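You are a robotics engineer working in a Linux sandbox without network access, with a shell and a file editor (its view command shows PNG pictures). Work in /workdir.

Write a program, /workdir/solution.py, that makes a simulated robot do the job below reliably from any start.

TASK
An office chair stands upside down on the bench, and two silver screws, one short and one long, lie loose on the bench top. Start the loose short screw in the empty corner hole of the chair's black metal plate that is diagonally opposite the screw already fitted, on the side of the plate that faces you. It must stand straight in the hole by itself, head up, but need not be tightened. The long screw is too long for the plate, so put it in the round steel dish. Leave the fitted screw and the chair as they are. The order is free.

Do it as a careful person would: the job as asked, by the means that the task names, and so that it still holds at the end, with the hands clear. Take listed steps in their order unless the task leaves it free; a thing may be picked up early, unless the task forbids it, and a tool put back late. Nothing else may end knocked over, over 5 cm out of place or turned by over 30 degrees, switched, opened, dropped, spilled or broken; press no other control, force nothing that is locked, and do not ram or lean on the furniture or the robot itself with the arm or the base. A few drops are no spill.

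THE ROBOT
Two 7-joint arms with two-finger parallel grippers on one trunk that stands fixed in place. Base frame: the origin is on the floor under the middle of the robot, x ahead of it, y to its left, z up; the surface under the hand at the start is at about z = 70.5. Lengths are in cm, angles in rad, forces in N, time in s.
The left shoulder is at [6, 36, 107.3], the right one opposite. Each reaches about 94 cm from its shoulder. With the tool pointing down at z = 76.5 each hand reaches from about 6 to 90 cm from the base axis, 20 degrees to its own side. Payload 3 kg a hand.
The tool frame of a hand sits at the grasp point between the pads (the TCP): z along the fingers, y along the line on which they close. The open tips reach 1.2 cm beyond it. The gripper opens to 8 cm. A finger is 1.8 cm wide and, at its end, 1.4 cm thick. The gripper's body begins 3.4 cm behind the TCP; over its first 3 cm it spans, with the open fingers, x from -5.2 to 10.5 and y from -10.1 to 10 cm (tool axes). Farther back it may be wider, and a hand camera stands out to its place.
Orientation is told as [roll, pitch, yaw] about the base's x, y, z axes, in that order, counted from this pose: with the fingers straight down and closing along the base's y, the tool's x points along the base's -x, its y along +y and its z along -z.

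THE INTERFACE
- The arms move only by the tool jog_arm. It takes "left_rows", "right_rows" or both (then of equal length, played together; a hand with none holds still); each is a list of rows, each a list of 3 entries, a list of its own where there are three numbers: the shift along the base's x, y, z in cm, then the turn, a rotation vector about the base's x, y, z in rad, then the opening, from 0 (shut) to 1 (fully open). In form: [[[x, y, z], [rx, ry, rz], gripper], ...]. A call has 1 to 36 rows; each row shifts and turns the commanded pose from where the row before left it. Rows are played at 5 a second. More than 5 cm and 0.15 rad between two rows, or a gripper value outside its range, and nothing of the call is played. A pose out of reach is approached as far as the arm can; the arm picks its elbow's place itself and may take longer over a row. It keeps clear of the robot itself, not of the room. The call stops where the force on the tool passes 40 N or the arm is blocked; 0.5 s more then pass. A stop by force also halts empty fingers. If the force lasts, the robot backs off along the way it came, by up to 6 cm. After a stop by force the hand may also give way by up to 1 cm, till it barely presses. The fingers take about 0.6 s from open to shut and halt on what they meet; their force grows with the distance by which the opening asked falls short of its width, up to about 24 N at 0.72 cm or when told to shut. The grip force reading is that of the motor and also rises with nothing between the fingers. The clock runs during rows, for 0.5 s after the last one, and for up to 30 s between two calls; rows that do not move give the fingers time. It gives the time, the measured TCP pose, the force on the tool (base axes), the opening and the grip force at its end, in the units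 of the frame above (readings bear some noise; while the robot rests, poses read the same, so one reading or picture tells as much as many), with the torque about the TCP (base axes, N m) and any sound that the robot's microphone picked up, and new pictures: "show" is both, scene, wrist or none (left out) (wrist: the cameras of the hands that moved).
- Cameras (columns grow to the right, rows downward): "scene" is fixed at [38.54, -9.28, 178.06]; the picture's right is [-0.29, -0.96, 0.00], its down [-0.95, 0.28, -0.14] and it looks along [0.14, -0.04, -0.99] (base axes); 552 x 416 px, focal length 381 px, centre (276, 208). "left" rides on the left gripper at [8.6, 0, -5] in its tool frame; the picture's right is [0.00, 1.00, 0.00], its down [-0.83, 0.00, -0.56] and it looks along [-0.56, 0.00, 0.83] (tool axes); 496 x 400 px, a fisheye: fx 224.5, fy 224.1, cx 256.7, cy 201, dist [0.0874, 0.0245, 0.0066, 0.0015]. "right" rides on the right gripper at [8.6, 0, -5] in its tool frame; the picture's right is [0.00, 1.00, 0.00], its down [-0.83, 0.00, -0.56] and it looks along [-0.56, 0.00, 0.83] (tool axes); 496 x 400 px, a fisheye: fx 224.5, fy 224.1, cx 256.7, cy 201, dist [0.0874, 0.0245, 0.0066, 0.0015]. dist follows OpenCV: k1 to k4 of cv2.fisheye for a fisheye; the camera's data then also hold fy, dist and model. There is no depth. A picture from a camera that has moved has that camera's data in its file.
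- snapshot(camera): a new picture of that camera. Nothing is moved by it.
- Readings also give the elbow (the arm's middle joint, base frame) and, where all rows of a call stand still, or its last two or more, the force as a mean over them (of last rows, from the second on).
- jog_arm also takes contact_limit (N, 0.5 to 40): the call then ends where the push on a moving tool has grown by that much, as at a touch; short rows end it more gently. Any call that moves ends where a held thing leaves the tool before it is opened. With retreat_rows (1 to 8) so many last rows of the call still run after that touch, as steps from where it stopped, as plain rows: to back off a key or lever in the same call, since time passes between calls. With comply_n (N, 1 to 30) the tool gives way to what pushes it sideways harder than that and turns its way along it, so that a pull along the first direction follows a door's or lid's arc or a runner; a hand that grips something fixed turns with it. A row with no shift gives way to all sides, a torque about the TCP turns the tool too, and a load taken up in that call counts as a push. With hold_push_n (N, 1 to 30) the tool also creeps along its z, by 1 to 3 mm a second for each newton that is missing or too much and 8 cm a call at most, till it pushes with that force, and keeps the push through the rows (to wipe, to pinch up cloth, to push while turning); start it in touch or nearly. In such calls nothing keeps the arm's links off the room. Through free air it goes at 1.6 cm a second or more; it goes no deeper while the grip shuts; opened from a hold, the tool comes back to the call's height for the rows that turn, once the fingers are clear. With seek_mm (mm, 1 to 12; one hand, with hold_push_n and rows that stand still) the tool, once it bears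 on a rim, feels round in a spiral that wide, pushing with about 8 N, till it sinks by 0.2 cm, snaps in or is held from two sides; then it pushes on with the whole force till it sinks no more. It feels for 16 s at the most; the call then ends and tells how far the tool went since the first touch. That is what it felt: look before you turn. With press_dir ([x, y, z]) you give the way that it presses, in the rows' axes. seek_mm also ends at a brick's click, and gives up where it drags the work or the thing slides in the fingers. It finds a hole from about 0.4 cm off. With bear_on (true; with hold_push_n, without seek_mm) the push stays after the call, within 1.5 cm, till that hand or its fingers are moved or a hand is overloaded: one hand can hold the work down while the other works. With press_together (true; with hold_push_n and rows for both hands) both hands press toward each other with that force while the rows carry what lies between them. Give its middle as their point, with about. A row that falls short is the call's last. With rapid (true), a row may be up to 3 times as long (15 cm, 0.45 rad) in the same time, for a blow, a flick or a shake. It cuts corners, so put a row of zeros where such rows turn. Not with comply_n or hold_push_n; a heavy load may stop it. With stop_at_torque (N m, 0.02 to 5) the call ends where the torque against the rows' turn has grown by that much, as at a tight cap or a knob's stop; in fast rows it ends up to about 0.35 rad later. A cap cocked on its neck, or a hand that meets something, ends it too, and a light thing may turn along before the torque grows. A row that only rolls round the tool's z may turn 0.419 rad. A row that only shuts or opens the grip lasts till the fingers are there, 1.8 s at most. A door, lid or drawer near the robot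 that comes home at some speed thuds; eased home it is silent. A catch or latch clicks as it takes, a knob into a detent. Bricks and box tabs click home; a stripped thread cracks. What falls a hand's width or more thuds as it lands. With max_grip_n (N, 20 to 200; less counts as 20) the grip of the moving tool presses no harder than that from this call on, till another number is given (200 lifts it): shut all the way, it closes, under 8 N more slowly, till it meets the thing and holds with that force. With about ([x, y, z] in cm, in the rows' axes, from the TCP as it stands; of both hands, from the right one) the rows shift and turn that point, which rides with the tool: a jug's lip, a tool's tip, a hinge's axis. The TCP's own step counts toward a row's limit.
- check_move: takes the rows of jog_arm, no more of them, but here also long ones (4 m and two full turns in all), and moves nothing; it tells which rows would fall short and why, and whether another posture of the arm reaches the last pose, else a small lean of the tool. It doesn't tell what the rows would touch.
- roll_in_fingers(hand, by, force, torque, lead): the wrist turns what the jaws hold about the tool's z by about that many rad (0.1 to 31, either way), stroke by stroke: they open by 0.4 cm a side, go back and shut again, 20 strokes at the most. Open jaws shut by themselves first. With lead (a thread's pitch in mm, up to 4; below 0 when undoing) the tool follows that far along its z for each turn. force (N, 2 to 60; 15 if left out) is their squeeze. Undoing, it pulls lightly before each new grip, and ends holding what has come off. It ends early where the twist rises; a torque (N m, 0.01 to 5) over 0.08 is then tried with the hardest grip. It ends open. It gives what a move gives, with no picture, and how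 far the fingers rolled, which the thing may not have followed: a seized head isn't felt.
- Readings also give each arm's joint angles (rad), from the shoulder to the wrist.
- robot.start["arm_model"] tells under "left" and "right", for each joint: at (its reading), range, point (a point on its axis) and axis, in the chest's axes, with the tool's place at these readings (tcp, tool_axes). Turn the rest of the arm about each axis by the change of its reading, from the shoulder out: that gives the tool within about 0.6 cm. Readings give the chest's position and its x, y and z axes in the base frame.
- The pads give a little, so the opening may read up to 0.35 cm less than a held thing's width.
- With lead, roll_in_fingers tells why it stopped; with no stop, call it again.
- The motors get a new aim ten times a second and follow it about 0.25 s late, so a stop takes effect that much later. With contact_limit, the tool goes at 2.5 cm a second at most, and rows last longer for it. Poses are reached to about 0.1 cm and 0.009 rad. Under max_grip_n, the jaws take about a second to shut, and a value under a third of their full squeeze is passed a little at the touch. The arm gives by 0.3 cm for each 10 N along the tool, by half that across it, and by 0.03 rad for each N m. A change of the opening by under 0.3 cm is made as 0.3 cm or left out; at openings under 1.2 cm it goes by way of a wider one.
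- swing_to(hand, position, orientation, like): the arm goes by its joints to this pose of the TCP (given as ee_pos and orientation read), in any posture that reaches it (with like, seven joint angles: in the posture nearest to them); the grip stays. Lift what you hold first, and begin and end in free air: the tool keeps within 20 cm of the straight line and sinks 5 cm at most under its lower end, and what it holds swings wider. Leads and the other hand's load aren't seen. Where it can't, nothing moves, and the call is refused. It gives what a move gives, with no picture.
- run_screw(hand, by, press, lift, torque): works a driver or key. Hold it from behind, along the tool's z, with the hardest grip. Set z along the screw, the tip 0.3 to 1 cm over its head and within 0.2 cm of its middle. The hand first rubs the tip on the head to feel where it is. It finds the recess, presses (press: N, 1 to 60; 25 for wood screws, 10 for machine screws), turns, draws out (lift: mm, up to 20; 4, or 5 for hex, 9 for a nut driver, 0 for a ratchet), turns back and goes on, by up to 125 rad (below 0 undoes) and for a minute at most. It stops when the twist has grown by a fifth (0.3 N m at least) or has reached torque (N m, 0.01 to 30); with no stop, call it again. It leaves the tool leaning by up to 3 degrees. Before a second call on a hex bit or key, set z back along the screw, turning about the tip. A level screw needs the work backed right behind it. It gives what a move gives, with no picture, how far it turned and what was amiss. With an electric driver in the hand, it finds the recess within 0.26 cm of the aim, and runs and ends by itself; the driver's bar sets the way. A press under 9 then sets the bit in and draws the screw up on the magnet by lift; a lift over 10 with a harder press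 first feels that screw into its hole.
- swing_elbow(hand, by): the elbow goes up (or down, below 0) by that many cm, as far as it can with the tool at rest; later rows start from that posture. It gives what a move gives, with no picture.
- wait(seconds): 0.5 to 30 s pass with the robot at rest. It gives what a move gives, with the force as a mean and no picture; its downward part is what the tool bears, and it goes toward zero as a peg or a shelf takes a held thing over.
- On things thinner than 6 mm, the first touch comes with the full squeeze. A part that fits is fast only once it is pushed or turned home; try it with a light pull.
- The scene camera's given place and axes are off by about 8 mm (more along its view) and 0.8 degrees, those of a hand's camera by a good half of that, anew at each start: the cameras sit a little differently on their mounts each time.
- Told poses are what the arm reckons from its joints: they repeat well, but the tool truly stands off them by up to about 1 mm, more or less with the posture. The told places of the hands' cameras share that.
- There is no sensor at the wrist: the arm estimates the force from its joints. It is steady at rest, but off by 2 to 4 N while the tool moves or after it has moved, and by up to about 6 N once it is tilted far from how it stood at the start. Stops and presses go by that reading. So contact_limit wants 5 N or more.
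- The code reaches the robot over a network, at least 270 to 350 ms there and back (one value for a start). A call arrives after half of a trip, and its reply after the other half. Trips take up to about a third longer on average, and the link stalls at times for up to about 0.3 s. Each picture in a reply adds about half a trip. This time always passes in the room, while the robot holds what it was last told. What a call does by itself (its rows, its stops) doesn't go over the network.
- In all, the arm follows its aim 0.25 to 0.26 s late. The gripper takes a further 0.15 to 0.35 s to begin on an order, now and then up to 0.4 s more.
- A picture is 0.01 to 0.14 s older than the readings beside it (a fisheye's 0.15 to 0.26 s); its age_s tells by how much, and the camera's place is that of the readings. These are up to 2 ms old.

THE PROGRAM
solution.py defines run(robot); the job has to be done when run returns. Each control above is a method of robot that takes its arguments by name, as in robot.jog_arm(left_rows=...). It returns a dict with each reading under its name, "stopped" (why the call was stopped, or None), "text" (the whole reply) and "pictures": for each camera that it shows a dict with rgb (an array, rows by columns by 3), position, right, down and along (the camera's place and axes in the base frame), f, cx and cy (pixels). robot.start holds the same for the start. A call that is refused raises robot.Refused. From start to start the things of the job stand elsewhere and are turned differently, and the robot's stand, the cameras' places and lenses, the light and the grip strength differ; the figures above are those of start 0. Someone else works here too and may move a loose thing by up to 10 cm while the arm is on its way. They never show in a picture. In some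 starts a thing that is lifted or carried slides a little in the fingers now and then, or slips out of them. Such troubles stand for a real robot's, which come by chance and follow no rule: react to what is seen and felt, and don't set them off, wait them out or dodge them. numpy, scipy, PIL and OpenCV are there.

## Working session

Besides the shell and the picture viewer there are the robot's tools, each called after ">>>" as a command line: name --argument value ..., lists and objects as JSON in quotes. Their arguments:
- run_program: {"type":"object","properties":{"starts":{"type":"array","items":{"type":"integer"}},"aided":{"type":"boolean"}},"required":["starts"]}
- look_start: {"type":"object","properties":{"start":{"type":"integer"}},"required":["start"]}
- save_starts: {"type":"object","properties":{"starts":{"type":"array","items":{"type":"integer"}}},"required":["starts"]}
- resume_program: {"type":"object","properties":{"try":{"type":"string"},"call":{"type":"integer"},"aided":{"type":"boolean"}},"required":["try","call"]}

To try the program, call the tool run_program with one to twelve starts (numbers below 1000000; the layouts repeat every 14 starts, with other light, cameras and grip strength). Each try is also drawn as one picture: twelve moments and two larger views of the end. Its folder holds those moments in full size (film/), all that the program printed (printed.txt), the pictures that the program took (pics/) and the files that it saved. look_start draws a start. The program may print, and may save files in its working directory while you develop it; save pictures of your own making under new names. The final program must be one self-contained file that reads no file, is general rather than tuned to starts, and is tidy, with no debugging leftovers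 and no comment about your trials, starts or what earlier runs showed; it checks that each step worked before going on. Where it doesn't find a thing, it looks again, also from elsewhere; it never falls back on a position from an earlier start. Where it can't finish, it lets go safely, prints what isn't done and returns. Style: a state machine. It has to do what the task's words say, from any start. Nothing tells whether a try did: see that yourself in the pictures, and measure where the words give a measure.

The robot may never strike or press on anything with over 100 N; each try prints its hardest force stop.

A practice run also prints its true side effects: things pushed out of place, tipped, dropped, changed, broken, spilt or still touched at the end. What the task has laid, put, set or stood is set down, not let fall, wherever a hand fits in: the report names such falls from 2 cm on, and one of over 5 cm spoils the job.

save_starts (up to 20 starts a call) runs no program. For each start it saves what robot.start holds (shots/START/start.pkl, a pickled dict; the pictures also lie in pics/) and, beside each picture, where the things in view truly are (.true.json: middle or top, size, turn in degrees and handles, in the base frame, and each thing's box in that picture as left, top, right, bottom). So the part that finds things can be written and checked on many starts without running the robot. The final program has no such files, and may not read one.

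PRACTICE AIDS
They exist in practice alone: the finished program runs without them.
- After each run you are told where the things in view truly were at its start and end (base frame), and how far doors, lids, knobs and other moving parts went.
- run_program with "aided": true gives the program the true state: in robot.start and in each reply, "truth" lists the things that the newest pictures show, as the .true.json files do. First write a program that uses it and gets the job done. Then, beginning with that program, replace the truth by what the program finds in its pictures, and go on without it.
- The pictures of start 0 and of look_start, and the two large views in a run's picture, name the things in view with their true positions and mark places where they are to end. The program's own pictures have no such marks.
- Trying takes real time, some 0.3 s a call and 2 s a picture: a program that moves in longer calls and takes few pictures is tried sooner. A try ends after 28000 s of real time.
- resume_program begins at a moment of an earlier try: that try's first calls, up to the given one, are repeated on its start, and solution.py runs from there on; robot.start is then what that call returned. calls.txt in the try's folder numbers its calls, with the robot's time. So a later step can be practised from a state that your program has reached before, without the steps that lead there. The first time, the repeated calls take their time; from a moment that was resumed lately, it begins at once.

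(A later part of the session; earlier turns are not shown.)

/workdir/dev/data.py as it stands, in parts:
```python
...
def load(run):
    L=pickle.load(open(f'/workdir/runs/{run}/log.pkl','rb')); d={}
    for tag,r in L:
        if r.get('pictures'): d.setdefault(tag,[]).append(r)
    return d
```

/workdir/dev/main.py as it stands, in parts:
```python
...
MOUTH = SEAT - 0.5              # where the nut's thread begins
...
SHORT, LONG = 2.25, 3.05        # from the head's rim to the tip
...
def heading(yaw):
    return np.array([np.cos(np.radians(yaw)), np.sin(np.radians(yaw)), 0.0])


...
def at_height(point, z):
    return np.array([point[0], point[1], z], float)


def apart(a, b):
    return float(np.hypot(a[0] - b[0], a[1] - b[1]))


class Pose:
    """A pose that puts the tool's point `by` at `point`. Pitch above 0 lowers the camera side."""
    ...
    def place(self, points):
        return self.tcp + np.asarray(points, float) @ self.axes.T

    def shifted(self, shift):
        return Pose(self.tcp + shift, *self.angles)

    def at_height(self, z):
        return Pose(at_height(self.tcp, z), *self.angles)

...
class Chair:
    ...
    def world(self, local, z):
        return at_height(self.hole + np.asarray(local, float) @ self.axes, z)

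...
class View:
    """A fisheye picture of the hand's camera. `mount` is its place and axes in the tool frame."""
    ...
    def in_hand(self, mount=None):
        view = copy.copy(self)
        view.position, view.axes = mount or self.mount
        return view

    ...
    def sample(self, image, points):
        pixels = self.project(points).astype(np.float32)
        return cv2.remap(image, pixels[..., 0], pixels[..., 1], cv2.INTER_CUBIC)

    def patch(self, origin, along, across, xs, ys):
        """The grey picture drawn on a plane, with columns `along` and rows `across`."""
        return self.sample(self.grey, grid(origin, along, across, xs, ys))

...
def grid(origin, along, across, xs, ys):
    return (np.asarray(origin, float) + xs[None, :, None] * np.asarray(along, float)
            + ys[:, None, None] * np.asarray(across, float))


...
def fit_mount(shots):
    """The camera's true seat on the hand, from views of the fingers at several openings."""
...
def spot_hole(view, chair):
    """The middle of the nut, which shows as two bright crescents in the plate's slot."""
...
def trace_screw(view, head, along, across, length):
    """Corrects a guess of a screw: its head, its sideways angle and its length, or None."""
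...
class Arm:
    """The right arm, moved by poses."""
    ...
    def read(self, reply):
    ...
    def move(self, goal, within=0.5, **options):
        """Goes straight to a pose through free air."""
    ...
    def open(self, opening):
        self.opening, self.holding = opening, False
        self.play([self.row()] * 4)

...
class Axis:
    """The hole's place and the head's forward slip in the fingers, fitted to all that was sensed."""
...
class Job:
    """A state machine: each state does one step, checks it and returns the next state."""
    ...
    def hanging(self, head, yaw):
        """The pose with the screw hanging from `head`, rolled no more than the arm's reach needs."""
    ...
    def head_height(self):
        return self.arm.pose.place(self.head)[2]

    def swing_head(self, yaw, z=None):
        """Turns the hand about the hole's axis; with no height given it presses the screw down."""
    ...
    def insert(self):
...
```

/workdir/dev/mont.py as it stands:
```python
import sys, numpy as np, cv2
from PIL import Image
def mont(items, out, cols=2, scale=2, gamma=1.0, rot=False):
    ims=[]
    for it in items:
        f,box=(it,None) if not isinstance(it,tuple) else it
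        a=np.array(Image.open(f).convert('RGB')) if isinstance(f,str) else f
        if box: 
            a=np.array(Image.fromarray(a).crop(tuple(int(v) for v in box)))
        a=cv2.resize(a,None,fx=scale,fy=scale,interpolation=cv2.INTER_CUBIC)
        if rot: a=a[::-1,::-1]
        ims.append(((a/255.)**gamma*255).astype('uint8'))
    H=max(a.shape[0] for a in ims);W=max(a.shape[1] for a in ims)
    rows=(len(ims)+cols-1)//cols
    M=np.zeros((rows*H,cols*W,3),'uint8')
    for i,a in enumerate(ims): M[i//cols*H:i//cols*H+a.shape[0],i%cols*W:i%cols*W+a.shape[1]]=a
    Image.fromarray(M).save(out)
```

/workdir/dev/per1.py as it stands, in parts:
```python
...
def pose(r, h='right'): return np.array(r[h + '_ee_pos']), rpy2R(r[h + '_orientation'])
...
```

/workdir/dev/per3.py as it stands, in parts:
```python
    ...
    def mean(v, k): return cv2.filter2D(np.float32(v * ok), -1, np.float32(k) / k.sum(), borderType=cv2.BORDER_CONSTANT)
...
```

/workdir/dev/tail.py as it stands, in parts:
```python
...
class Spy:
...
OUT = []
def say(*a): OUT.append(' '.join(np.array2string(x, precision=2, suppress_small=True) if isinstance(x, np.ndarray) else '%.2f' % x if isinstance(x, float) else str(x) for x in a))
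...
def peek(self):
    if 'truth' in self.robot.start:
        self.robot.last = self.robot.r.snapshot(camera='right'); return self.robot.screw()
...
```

```bash
cd /workdir && cut -c1-230 runs/037_start2/out.txt; ls runs/037_start2
```

```text
## clear_the_view call 0 t 0.00
## calibrate call 1 t 2.70
## find_chair call 9 t 18.60
## find_hole call 13 t 25.30
hole [80.49 -8.93 78.5 ] 11.86 [ 8.41 -0.04 -4.78]
## take_long call 22 t 40.50
screw [47.25  8.16 71.15] 338.06 3.05 70.50
## put_long call 42 t 76.50
dish [ 35.48 -20.51  70.5 ]
## inspect_dish call 61 t 117.80
dish [ 35.38 -20.43  70.5 ]
## find_short call 66 t 128.20
screw [48.16 -5.89 71.15] 326.92 2.25 70.50
## pinch_short call 73 t 140.20
## inspect_pinch call 84 t 157.80
!! inspect_pinch the screw sits badly between the fingers [47.74 -5.69 76.07] [150.48 -44.92  -0.37] [0.476, 0.588, 0.305, 2.238, -1.595, 0.89, -0.48]
!! inspect_pinch the screw sits badly between the fingers [47.74 -5.69 76.07] [150.48 -44.92  -0.37] [0.476, 0.588, 0.305, 2.238, -1.595, 0.89, -0.48]
## recover call 85 t 158.90
## find_short call 91 t 172.20
screw [ 54.02 -33.39  71.15] 301.93 2.25 70.50
## pinch_short call 101 t 190.20
## inspect_pinch call 112 t 207.70
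pinch [-0.35 -0.    0.85] 1.04 1.15 ([54.5, -34.1, 74.9], -123.0, 81) [ 54.03 -33.17  75.11]
## insert call 113 t 208.90
peck [1.02 0.01] 79.04 [-0.9  1.1 -0.1] ([81.6, -8.9, 80.1], -170.0, 2)
peck [0. 0.] 79.05 [-0.8  0.8  0.1] ([80.6, -8.9, 80.1], -170.0, 2)
peck [-0.07 -0.04] 78.23 [-0.4  1.1  1.2] ([80.5, -8.9, 79.3], -170.0, 1)
## start_thread call 134 t 244.10
  stop 1 0.38 [-6.  -1.9  0.3] ([80.6, -8.8, 79.3], -171.0, 12)
  stop -1 -0.54 [6.5 2.2 1. ] ([80.2, -9.0, 79.3], -170.0, 14)
upright 27.86 [-0.03  0.01] 0.05 ([80.5, -8.9, 79.3], -170.0, 0)
  stop 1 0.41 [-7.4  0.3  2.3] ([80.7, -8.9, 79.4], 157.0, 15)
  stop -1 -0.57 [5.6 1.7 0.7] ([80.2, -8.9, 79.4], 157.0, 14)
upright -4.14 [-0.03  0.01] 0.05 ([80.5, -8.9, 79.3], 158.0, 0)
  stop 1 None [-4.1 -4.6 -3.2] ([80.6, -8.5, 79.4], -137.0, 24)
  stop -1 None [1.6 3.3 0.1] ([80.3, -9.2, 79.3], -134.0, 20)
upright 63.86 [-0.03  0.01] 0.05 ([80.5, -8.9, 79.3], -134.0, 2)
stroke z 80.15 [(-120, 1), (-131, 2), (-141, 2), (-152, 1), (-162, 1), (-173, 1), (176, 1), (165, 1), (154, 1), (144, 0), (133, 0)]
holds True [ 3.2 -0.6 -7.4] ([80.4, -8.9, 79.3], 131.0, 1)
## screw_in call 229 t 391.60
holds True [-3.2  1.4 -9.4] ([80.5, -8.9, 79.2], 100.0, 0)
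## inspect_hole call 360 t 587.40
## withdraw call 370 t 606.90
calls.txt
film
film.png
log.pkl
out.txt
pics
printed.txt
solution.py
```

```bash
cd /workdir && cat > dev/t1.py <<'E'
import sys,pickle; sys.path.insert(0,'dev')
import main as M, numpy as np
from mont import mont
L=pickle.load(open('runs/037_start2/log.pkl','rb'))
class R: start=L[0][1]
arm=M.Arm(R)
shots=[]
for i,(t,r) in enumerate(L):
    if t=='calibrate' and r.get('pictures'):
        arm.read(r); shots.append((M.View(r['pictures']['right'],arm.mount,arm.pose),arm.width))
arm.mount=M.fit_mount(shots[:3])
ims=[]
for i,(t,r) in enumerate(L):
    arm.read(r)
    if t=='inspect_pinch' and r.get('pictures'):
        view=M.View(r['pictures']['right'],arm.mount,arm.pose).in_hand()
        along, across = -M.Pose([0, 0, 0], 0, M.HANG_PITCH).axes[2], np.array([0, 1.0, 0])
        head, skew = M.HEAD_GRIP, 0.0
        for _ in range(3):
            turn = np.radians(skew)
            found = M.trace_screw(view, head, along + turn * across, across - turn * along, M.SHORT)
            head, skew, length = found[0], skew + found[1], found[2]
            print(i,head,skew,length)
        print(arm.width,[ (x['centre'],x['yaw'],x['tilt']) for x in r['truth'] if x['name']=='short screw'], arm.pose.tcp, arm.pose.angles)
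        ims.append((r['pictures']['right']['rgb'],(180,120,340,300)))
    if t in('pinch_short',) : print(i,t,arm.pose.tcp.round(2),arm.pose.angles.round(1),arm.width,r['stopped'],[ (x['centre'],x['yaw'],x['tilt']) for x in r.get('truth') or [] if x['name']=='short screw'])
mont(ims,'/tmp/a.png',2,3,0.7)
E
python dev/t1.py
```

```text
74 pinch_short [44.73 -4.81 79.78] [ 1.601e+02 -4.210e+01  1.000e-01] 3.17 None [([48.9, -6.4, 71.0], -90.0, 81)]
75 pinch_short [46.26 -4.69 74.61] [146.6 -45.2   0.2] 3.17 None [([48.9, -6.4, 71.0], -90.0, 81)]
76 pinch_short [46.25 -4.68 74.61] [146.7 -45.2   0.2] 3.17 None [([48.9, -6.4, 71.0], -90.0, 81)]
77 pinch_short [46.55 -4.96 73.85] [149.4 -44.9  -0.4] 3.17 None [([48.9, -6.4, 71.0], -90.0, 81)]
78 pinch_short [46.55 -4.97 73.84] [149.4 -44.9  -0.4] 3.17 None [([48.9, -6.4, 71.0], -90.0, 81)]
79 pinch_short [47.7  -5.67 73.52] [150.4 -44.8   0.2] 3.17 None [([48.9, -6.4, 71.0], -90.0, 81)]
80 pinch_short [47.69 -5.68 72.12] [ 1.504e+02 -4.480e+01  1.000e-01] 3.17 None [([48.9, -6.4, 71.0], -90.0, 81)]
81 pinch_short [47.76 -5.68 72.01] [150.4 -45.3   0.2] 3.17 None [([48.9, -6.4, 71.0], -90.0, 81)]
82 pinch_short [47.69 -5.69 72.02] [150.5 -44.9  -0.4] 3.17 None [([48.9, -6.4, 71.0], -90.0, 81)]
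83 pinch_short [47.68 -5.68 72.02] [150.5 -44.9  -0.4] 1.15 None [([48.9, -6.4, 71.0], -92.0, 81)]
84 pinch_short [47.74 -5.69 76.08] [150.4 -44.9  -0.4] 1.15 None [([49.0, -6.4, 75.1], -92.0, 81)]
85 [-0.05359295 -0.00995289  1.30044167] 1.1951751303998548 1.8163163703680036
85 [0.2229275  0.00442673 1.68103942] 1.4184481362901733 1.3494292284687983
85 [0.49906533 0.02497681 2.06111053] 1.2956859309857733 -1.9500144159793853
1.15 [([49.0, -6.4, 75.1], -92.0, 81)] [47.74 -5.69 76.07] [150.4790652  -44.92105139  -0.3651351 ]
102 pinch_short [ 51.88 -30.47  79.8 ] [127.7 -42.    0.3] 3.15 None [([54.5, -34.1, 71.0], -123.0, 81)]
103 pinch_short [ 52.83 -31.46  74.67] [ 1.217e+02 -4.520e+01  1.000e-01] 3.15 None [([54.5, -34.1, 71.0], -123.0, 81)]
104 pinch_short [ 52.83 -31.47  74.69] [ 1.217e+02 -4.520e+01  1.000e-01] 3.15 None [([54.5, -34.1, 71.0], -123.0, 81)]
105 pinch_short [ 53.14 -31.77  73.83] [120.  -45.1  -0.3] 3.15 None [([54.5, -34.1, 71.0], -123.0, 81)]
106 pinch_short [ 53.14 -31.77  73.84] [120.  -45.1  -0.3] 3.15 None [([54.5, -34.1, 71.0], -123.0, 81)]
107 pinch_short [ 53.88 -32.88  73.5 ] [ 1.177e+02 -4.480e+01 -1.000e-01] 3.15 None [([54.5, -34.1, 71.0], -123.0, 81)]
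108 pinch_short [ 53.85 -32.91  72.16] [ 1.177e+02 -4.480e+01 -1.000e-01] 3.15 None [([54.5, -34.1, 71.0], -123.0, 81)]
109 pinch_short [ 53.91 -32.92  72.02] [ 1.177e+02 -4.480e+01 -1.000e-01] 3.15 None [([54.5, -34.1, 71.0], -123.0, 81)]
110 pinch_short [ 53.9  -32.9   72.01] [117.8 -45.    0.3] 3.17 None [([54.5, -34.1, 71.0], -123.0, 81)]
111 pinch_short [ 53.9  -32.91  72.01] [117.8 -45.    0.3] 1.15 None [([54.5, -34.1, 71.0], -123.0, 81)]
112 pinch_short [ 53.88 -32.85  75.96] [117.8 -45.    0.3] 1.15 None [([54.5, -34.1, 75.0], -123.0, 81)]
113 [-0.38203121  0.00126206  0.84838519] 0.7325961729742505 2.3204597479105
113 [-0.38251035 -0.00526912  0.8477257 ] 1.0430571986990675 2.321179862879217
113 [-0.38204882 -0.00565564  0.84836095] 1.0550444359899374 2.32028288513422
1.15 [([54.5, -34.1, 74.9], -123.0, 81)] [ 53.87 -32.85  75.96] [117.76261332 -44.97810366   0.32424117]
```

View /tmp/a.png

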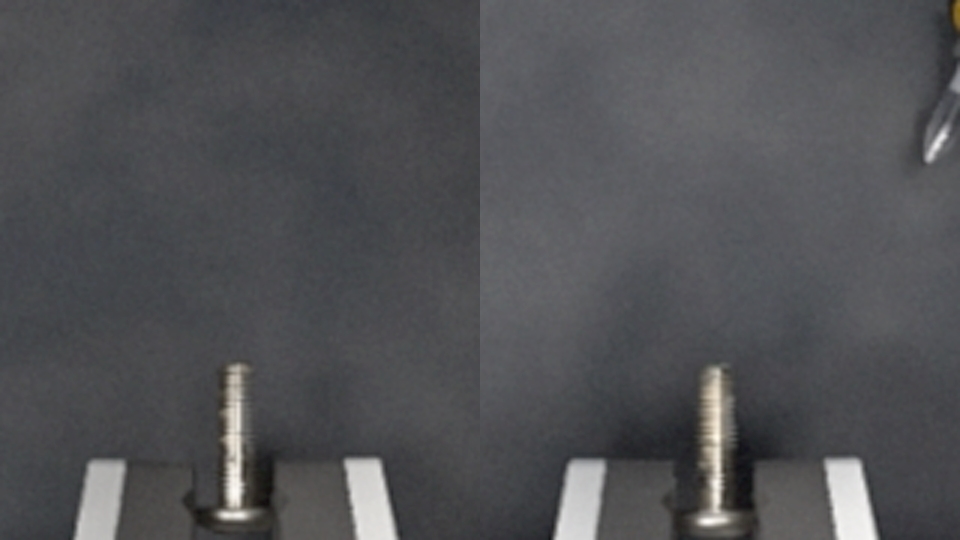

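```bash
cd /workdir && cat >> dev/t1.py <<'E'
import matplotlib; matplotlib.use('Agg'); import matplotlib.pyplot as plt
fig,ax=plt.subplots(3,2,figsize=(12,7))
for k,i in enumerate((85,113)):
    r=L[i][1]; arm.read(r)
    view=M.View(r['pictures']['right'],arm.mount,arm.pose).in_hand()
    step=.02
    xs, ys = np.arange(-1.5, 4.5, step), np.arange(-70, 71) * step
    core, wings, band = abs(ys) < 0.2, (abs(ys) > 0.25) & (abs(ys) < 0.55), abs(ys) < 0.5
    im=view.patch(M.HEAD_GRIP,along,across,xs,ys)
    ax[0,k].imshow(im,extent=(xs[0],xs[-1],ys[-1],ys[0]),cmap='gray')
    ax[1,k].plot(xs,im[core].mean(0),xs,im[wings].mean(0),xs,np.median(im[abs(ys)>.8],axis=0))
    im-=np.median(im[abs(ys)>.8],axis=0)
    ax[2,k].plot(xs,im[core].mean(0),xs,im[wings].mean(0))
plt.savefig('/tmp/a.png',dpi=80)
E
python dev/t1.py >/dev/null
```

```text
Traceback (most recent call last):
  File "/workdir/dev/t1.py", line 28, in <module>
    import matplotlib; matplotlib.use('Agg'); import matplotlib.pyplot as plt
    ^^^^^^^^^^^^^^^^^
ModuleNotFoundError: No module named 'matplotlib'
```

View /tmp/a.png

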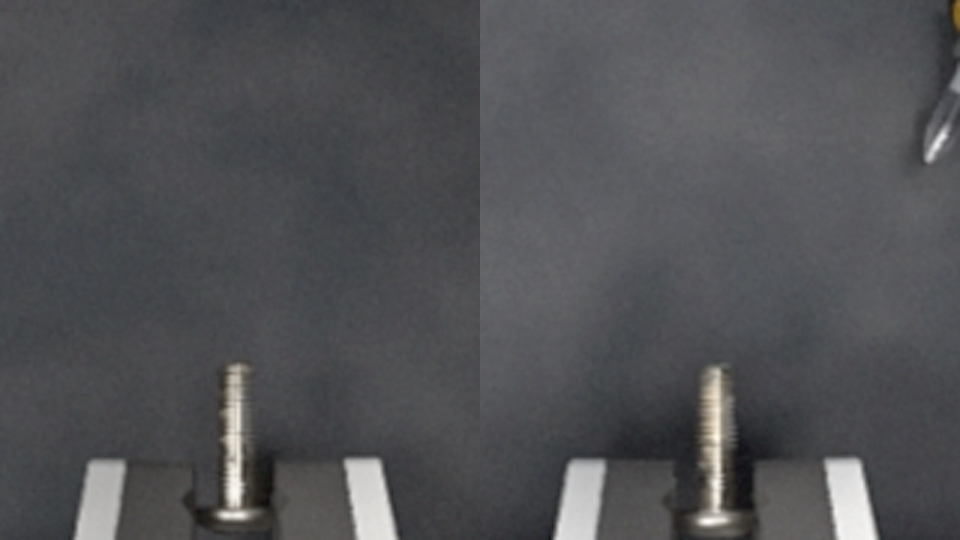

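```bash
cd /workdir && python - <<'E'
s=open('dev/t1.py').read()
s=s[:s.index('import matplotlib')]
s+='''
np.set_printoptions(linewidth=200,precision=0,suppress=True)
ims=[]
for k,i in enumerate((85,113)):
    r=L[i][1]; arm.read(r)
    view=M.View(r['pictures']['right'],arm.mount,arm.pose).in_hand()
    step=.02
    xs, ys = np.arange(-1.5, 4.5, step), np.arange(-70, 71) * step
    core, wings, band = abs(ys) < 0.2, (abs(ys) > 0.25) & (abs(ys) < 0.55), abs(ys) < 0.5
    im=view.patch(M.HEAD_GRIP,along,across,xs,ys)
    ims.append(np.repeat(np.clip(im,0,255).astype('uint8')[...,None],3,2))
    s=slice(45,115,4)
    print('@',xs[s]*100);print('@core',im[core].mean(0)[s]);print('@wings',im[wings].mean(0)[s]);print('@bg',np.median(im[abs(ys)>.8],axis=0)[s])
mont(ims,'/tmp/a.png',2,2,0.7)
'''
open('dev/t1.py','w').write(s)
E
python dev/t1.py | grep @
```

```text
@ [-60. -52. -44. -36. -28. -20. -12.  -4.   4.  12.  20.  28.  36.  44.  52.  60.  68.  76.]
@core [ 31.  31.  30.  32.  28.  39.  46. 189. 139. 100. 123. 144. 156. 157. 140. 125. 127. 118.]
@wings [29. 30. 29. 29. 27. 28. 21. 30. 33. 22. 26. 27. 26. 26. 25. 25. 26. 26.]
@bg [53. 53. 52. 52. 51. 52. 51. 50. 50. 51. 49. 49. 49. 47. 46. 44. 42. 35.]
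@ [-60. -52. -44. -36. -28. -20. -12.  -4.   4.  12.  20.  28.  36.  44.  52.  60.  68.  76.]
@core [ 19.  20.  21.  32.  58.  70. 201. 160. 125.  93. 108. 111. 107. 112. 108. 102. 104. 120.]
@wings [17. 17. 19. 20. 33. 31. 40. 42. 24. 17. 18. 18. 18. 16. 16. 17. 16. 16.]
@bg [60. 60. 59. 60. 59. 60. 58. 58. 57. 57. 56. 56. 55. 51. 49. 46. 43. 39.]
```

View /tmp/a.png

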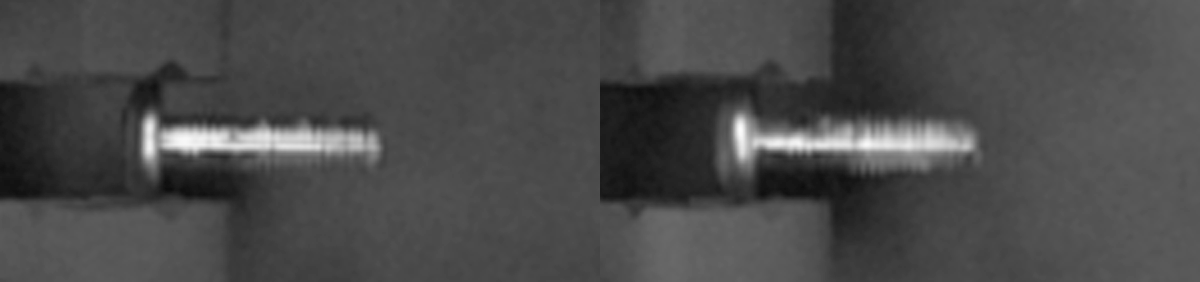

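```bash
cd /workdir && cat > dev/rl.py <<'E'
import sys,pickle; sys.path.insert(0,'/workdir/dev')
import main as M, numpy as np, cv2
from mont import mont
np.set_printoptions(linewidth=200,precision=2,suppress=True)
class Run:
    def __init__(s,name):
        import glob
        s.dir=sorted(glob.glob(f'/workdir/runs/{name}*'))[-1]
        s.L=L=pickle.load(open(s.dir+'/log.pkl','rb'))
        class R: start=L[0][1]
        s.arm=arm=M.Arm(R); shots=[]
        for t,r in L:
            if t=='calibrate' and r.get('pictures'):
                arm.read(r); shots.append((M.View(r['pictures']['right'],arm.mount,arm.pose),arm.width))
                if len(shots)==3:
                    m=M.fit_mount(shots); shots=[]
                    if m: arm.mount=m; break
    def views(s,*tags):
        for i,(t,r) in enumerate(s.L):
            s.arm.read(r)
            if (not tags or t in tags) and r.get('pictures') and 'right' in r['pictures']:
                v=M.View(r['pictures']['right'],s.arm.mount,s.arm.pose); v.i=i; v.tag=t; v.reply=r; v.pose=s.arm.pose; yield v
    def line(s,key):
        return [l for l in open(s.dir+'/out.txt') if l.startswith(key)]
def u8(a):
    a=np.clip(a,0,255).astype('uint8')
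    return a if a.ndim==3 else np.repeat(a[...,None],3,2)
E
cat > dev/t2.py <<'E'
from rl import *
R=Run('037'); ch=M.Chair([80.49,-8.93,0],11.86)
ims=[]
for v in R.views('inspect_hole','find_hole'):
    if M.apart(v.pose.tcp,ch.hole)>6: continue
    xs=np.arange(-2.5,2.5,.0167)
    ims.append(u8(v.sample(v.rgb,M.grid(ch.world([0,0],80.2),*ch.axes,xs,xs))))
    print(v.tag,v.position-ch.hole,M.spot_hole(v,ch))
for v in R.views('find_dish'):
    xs=np.arange(-9,9,.06)
    ims.append(u8(v.sample(v.rgb,M.grid([35.4,-20.5,71.2],[1,0,0],[0,1,0],xs,xs))));print(v.i,v.position)
mont(ims,'/tmp/a.png',4,1,0.7)
E
cd dev && python t2.py
```

```text
find_hole [-0.3  -0.11 12.31] [80.48 -8.92 78.5 ]
find_hole [ 0.3   0.19 12.33] [80.5  -8.94 78.5 ]
inspect_hole [-0.29 -0.12 13.93] [80.63 -8.93 78.5 ]
inspect_hole [ 0.24  0.36 13.83] [80.51 -8.97 78.5 ]
47 [46.02  3.26 99.44]
49 [ 45.8  -20.11  98.63]
52 [ 38.3  -15.3   94.18]
54 [ 34.58 -19.01  97.2 ]
66 [ 34.48 -19.23  97.41]
```

View /tmp/a.png

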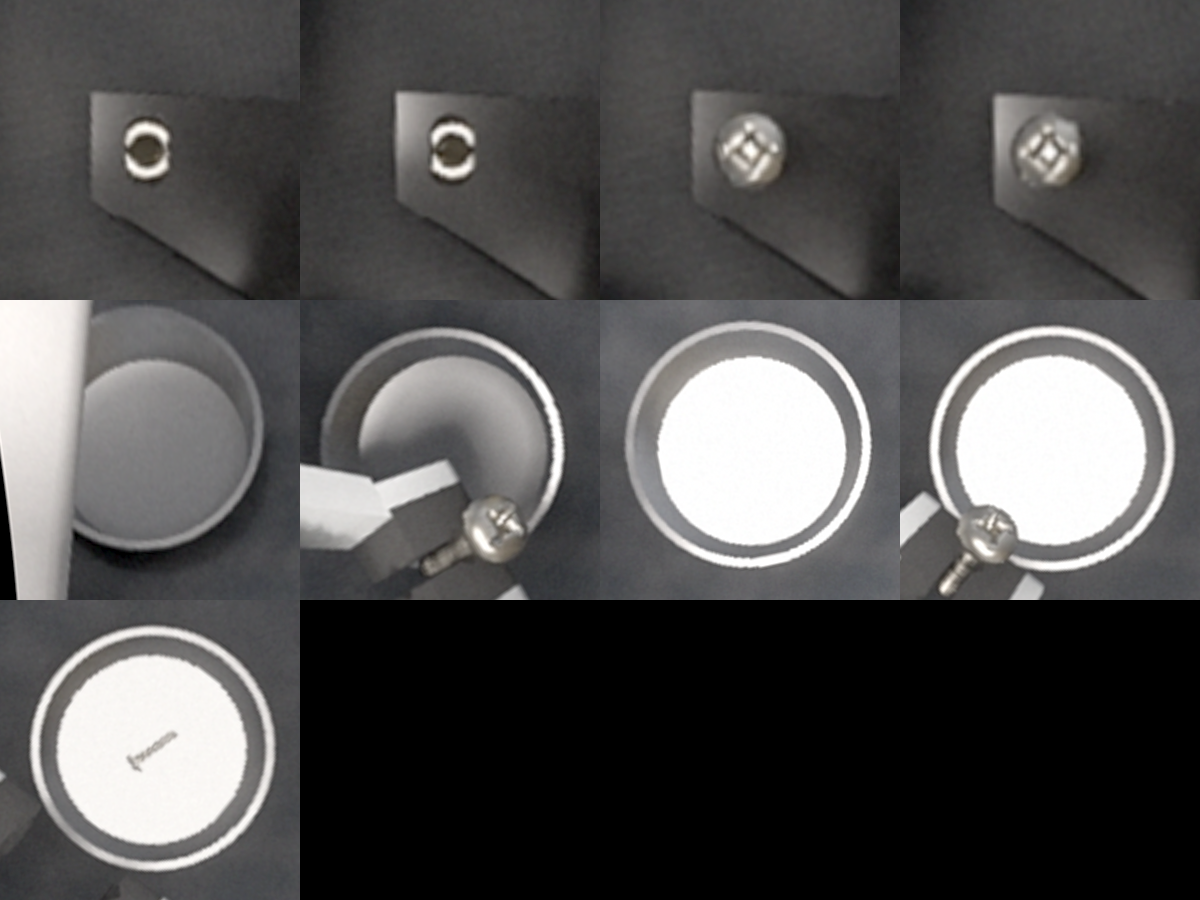

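```bash
cd /workdir/dev && cat > t3.py <<'E'
from rl import *
R=Run(sys.argv[1]); hole=np.array([float(x) for x in R.line('hole')[0].split('[')[1].split(']')[0].split()])
head=np.array([float(x) for x in R.line('pinch')[-1].split('[')[1].split(']')[0].split()])
out=[];last=None
for i,(t,r) in enumerate(R.L):
    R.arm.read(r); p=R.arm.pose
    if t=='feel_stop':
        h=M.heading(p.yaw)
        if last!='feel_stop': print('\nyaw %.0f'%p.yaw,end=' ')
        print('%.2f:%.1f'%((p.place(head)-hole)@h,-R.arm.force@h),end=' ')
    last=t
E
python t3.py 037
```

```text
yaw 28 0.23:0.5 0.25:1.1 0.26:1.9 0.36:3.4 0.37:6.2 0.05:-2.9 -0.04:-2.3 -0.15:-1.5 -0.20:-1.8 -0.28:-2.4 -0.35:-3.1 -0.47:-3.1 -0.52:-2.8 -0.55:-6.8 
yaw -4 0.08:3.1 0.18:0.5 0.26:3.7 0.28:3.6 0.38:5.1 0.39:5.4 0.40:7.4 0.02:-2.0 -0.09:-2.3 -0.24:0.0 -0.25:-2.2 -0.41:-0.4 -0.47:-1.4 -0.54:-1.6 -0.56:-2.9 -0.57:-5.4 
yaw 64 0.13:1.3 0.13:1.1 0.35:1.9 0.39:0.3 0.45:1.9 0.46:1.9 0.60:2.5 0.62:2.4 0.66:4.3 0.72:5.2 0.77:5.9 0.11:-3.3 -0.02:-1.5 -0.11:-1.8 -0.16:-3.1 -0.21:-3.6 -0.35:-5.3 -0.42:-4.2 -0.56:-4.5 -0.61:-4.6 -0.74:-2.5 -0.75:-3.7 
```

```bash
cd /workdir && sed -n 133,138p runs/037_start2/calls.txt | cut -c1-200; grep -n "" runs/037_start2/calls.txt | sed -n 136,142p | cut -c1-260; cd dev; python - <<'E'
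from rl import *
R=Run('037')
for i in range(130,137):
    t,r=R.L[i]; R.arm.read(r); print(i,t,r['time'],R.arm.pose.tcp,R.arm.pose.angles, list(r.get('pictures') or []))
E
```

```text
133 238.1 s jog_arm
134 239.3 s jog_arm
135 240.5 s jog_arm
136 244.1 s jog_arm
137 244.4 s snapshot
138 245.8 s jog_arm
136:136 244.1 s jog_arm
137:137 244.4 s snapshot
138:138 245.8 s jog_arm
139:139 247.0 s jog_arm
140:140 248.7 s jog_arm
141:141 250.3 s jog_arm
142:142 251.9 s jog_arm
130 peck 236.9 [79.74 -9.36 81.97] [27.93 36.22 -1.29] []
131 peck 238.1 [79.76 -9.36 81.87] [27.95 35.99 -0.88] []
132 peck 239.3 [79.72 -9.32 81.99] [27.95 35.99 -0.88] []
133 peck 240.5 [79.72 -9.32 81.88] [27.95 35.99 -0.88] []
134 peck 244.1 [79.71 -9.29 80.96] [27.95 35.99 -0.88] []
135 swing_head 245.8 [79.69 -9.28 80.95] [27.99 36.22 -1.29] []
136 swing_head 247.0 [79.71 -9.28 80.96] [27.53 35.99 -1.07] []
```

```bash
cd /workdir && cat > dev/exp1.py <<'E'

def run(robot):
    spy = Spy(robot); job = Job(spy); arm = job.arm
    arm.opening, arm.holding = 0.0, True
    job.chair = Chair([80.49,-8.93,0], 11.86); job.axis = Axis(job.chair.hole)
    job.head, job.skew = np.array([-0.35,0,0.85]), 1.04
    z = MOUTH + SHORT
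    job.head = job.head + (z - job.head_height()) * arm.pose.axes[2]
    try:
        for phi in (16, -16, 52, 66):
            yaw = job.chair.yaw + phi
            job.swing_head(yaw, z); arm.move(job.hanging(at_height(job.axis.hole, z), yaw), within=0.04)
            side = heading(yaw + 90); T = []
            for way in (1, -1, 1):
                for lean in np.arange(0, 0.45, 0.05):
                    goal = job.hanging(at_height(job.axis.hole, z), yaw).shifted(lean * way * side)
                    arm.step(goal, rest=3)
                    T.append('%.2f:%.1f' % ((arm.pose.place(job.head) - job.chair.hole) @ side, -arm.force @ side))
                    if -arm.force @ side * way > 6: break
                T.append('%s |' % (peek(job),))
            arm.move(job.hanging(at_height(job.axis.hole, z), yaw), within=0.04)
            say(phi, ' '.join(T), peek(job))
    except Exception: say(traceback.format_exc())
    open('out.txt', 'w').write('\n'.join(OUT) + '\n')
E
cat dev/main.py dev/tail.py dev/exp1.py > solution.py
```

```text
(no output)
```

>>> resume_program --try "037_start2" --call 137 --aided true

```text
start 2: the program ran to its end; ended at 472 s after 165 calls; force stops 0; side effects: screw short is still touched; picture: runs/038_start2/film.png
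truly, at the start (base frame, cm): short screw middle [48.9, -6.4, 71.0], turned -90.0 degrees; near right plate hole top [80.4, -8.9, 78.0], turned -90.0 degrees; long screw middle [48.5, 7.6, 71.0], turned -90.0 degrees; screw dish middle [35.4, -20.5, 71.8], turned 140.0 degrees; castor middle [58.0, -1.4, 116.7], turned -90.0 degrees; stubby screwdriver middle [52.7, -45.9, 72.1], turned 87.0 degrees; gas lift middle [87.9, 2.5, 106.1], slid to -0.0 (shut -10.0, open 0.0); five-star base middle [87.9, 2.5, 112.1], turned to -0.0 degrees (shut 0.0, open 360.0)
truly, at the end (base frame, cm): short screw middle [80.5, -8.9, 79.3], turned -125.0 degrees; near right plate hole top [80.4, -8.9, 78.0], turned -90.0 degrees; long screw middle [35.5, -20.6, 71.4], turned -120.0 degrees; screw dish middle [35.4, -20.5, 71.8], turned 140.0 degrees; tension knob middle [89.5, -4.8, 85.2], turned to 360.0 degrees (shut 0.0, open 1440.0); tilt housing middle [88.0, 1.8, 84.0], turned to -0.0 degrees (shut 0.0, open 12.0); tilt mechanism middle [87.8, 3.1, 80.3], turned -78.0 degrees; chair seat middle [89.4, 4.2, 74.5], turned -90.0 degrees; height lever middle [96.9, 7.0, 84.5], turned to -0.0 degrees (shut 0.0, open 12.0); gas lift middle [87.9, 2.5, 106.0], slid to -0.05 (shut -10.0, open 0.0); red screwdriver middle [83.8, 19.0, 80.0], turned -175.0 degrees; five-star base middle [87.9, 2.5, 112.0], turned to 0.0 degrees (shut 0.0, open 360.0); castor middle [58.0, -1.4, 116.6], turned -90.0 degrees
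truly, parts that move: gas lift slides from -100 (shut) to 0 (open) mm: -0 at the start, -0.5 to -0 on the way, -0.5 at the end; five-star base turns from 0 (shut) to 360 (open) degrees: -0 at the start, -0 to -0 on the way, 0 at the end; tilt housing turns from 0 (shut) to 12 (open) degrees: -0 at the start, -0 to -0 on the way, -0 at the end; tension knob turns from 0 (shut) to 1440 (open) degrees: 360 at the start, 360 to 360 on the way, 360 at the end; height lever turns from 0 (shut) to 12 (open) degrees: -0 at the start, -0 to -0 on the way, -0 at the end
```

```bash
cd /workdir && cat runs/038_start2/out.txt
```

```text
16 0.02:-0.3 0.02:-0.2 0.06:0.7 0.06:3.3 0.12:4.0 0.24:4.6 0.27:5.0 0.30:6.9 ([80.4, -8.8, 79.3], -170.0, 7) | 0.32:2.0 0.32:-4.2 -0.08:-6.9 ([80.5, -9.0, 79.3], -170.0, 4) | -0.09:-5.4 -0.12:-4.2 -0.11:1.8 -0.02:2.9 0.18:4.5 0.28:4.4 0.30:3.1 0.34:3.0 0.34:3.1 ([80.4, -8.7, 79.3], -169.0, 8) | ([80.5, -8.9, 79.3], -170.0, 3)
-16 0.09:-3.6 0.09:-3.6 0.04:-2.8 0.04:-1.2 0.04:1.8 0.09:3.9 0.09:7.7 ([80.5, -8.8, 79.3], 159.0, 1) | 0.10:7.8 0.09:4.6 0.10:0.7 0.08:-2.8 -0.01:-5.7 -0.40:-3.8 -0.47:-2.3 -0.46:1.6 -0.46:1.8 ([80.5, -9.1, 79.4], 158.0, 13) | -0.04:4.5 0.01:4.0 0.14:4.7 0.16:5.9 0.17:5.2 0.22:6.0 0.45:3.3 0.46:2.1 0.45:-0.6 ([80.5, -8.7, 79.4], 157.0, 12) | ([80.5, -9.0, 79.3], 156.0, 2)
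52 0.01:2.3 0.16:1.7 0.16:0.6 0.16:0.5 0.13:1.6 0.15:3.1 0.27:6.0 0.26:4.8 0.38:5.1 ([80.3, -8.8, 79.3], -135.0, 8) | 0.38:-2.9 0.10:-5.3 -0.18:-5.9 -0.20:-5.6 -0.20:-3.2 -0.22:-4.4 -0.30:-6.2 ([80.6, -9.0, 79.3], -135.0, 8) | -0.23:-0.5 -0.12:3.5 -0.01:5.1 0.18:4.6 0.18:4.4 0.22:5.4 0.29:6.4 ([80.3, -8.8, 79.3], -135.0, 5) | ([80.5, -8.9, 79.3], -135.0, 3)
66 0.07:0.8 0.09:-0.2 0.04:-1.1 0.11:3.1 0.11:2.0 0.26:5.3 0.26:3.9 0.28:5.1 0.43:4.6 ([80.2, -8.8, 79.3], -121.0, 10) | 0.36:-5.6 0.05:-5.7 -0.08:-4.1 -0.15:-3.3 -0.15:-4.1 -0.37:-4.2 -0.35:-4.9 -0.38:-3.4 -0.39:-3.5 ([80.7, -9.0, 79.3], -121.0, 12) | -0.30:4.5 0.02:3.4 0.11:2.8 0.11:2.6 0.13:5.6 0.15:8.1 ([80.4, -8.9, 79.3], -125.0, 1) | ([80.5, -8.9, 79.3], -125.0, 4)
```

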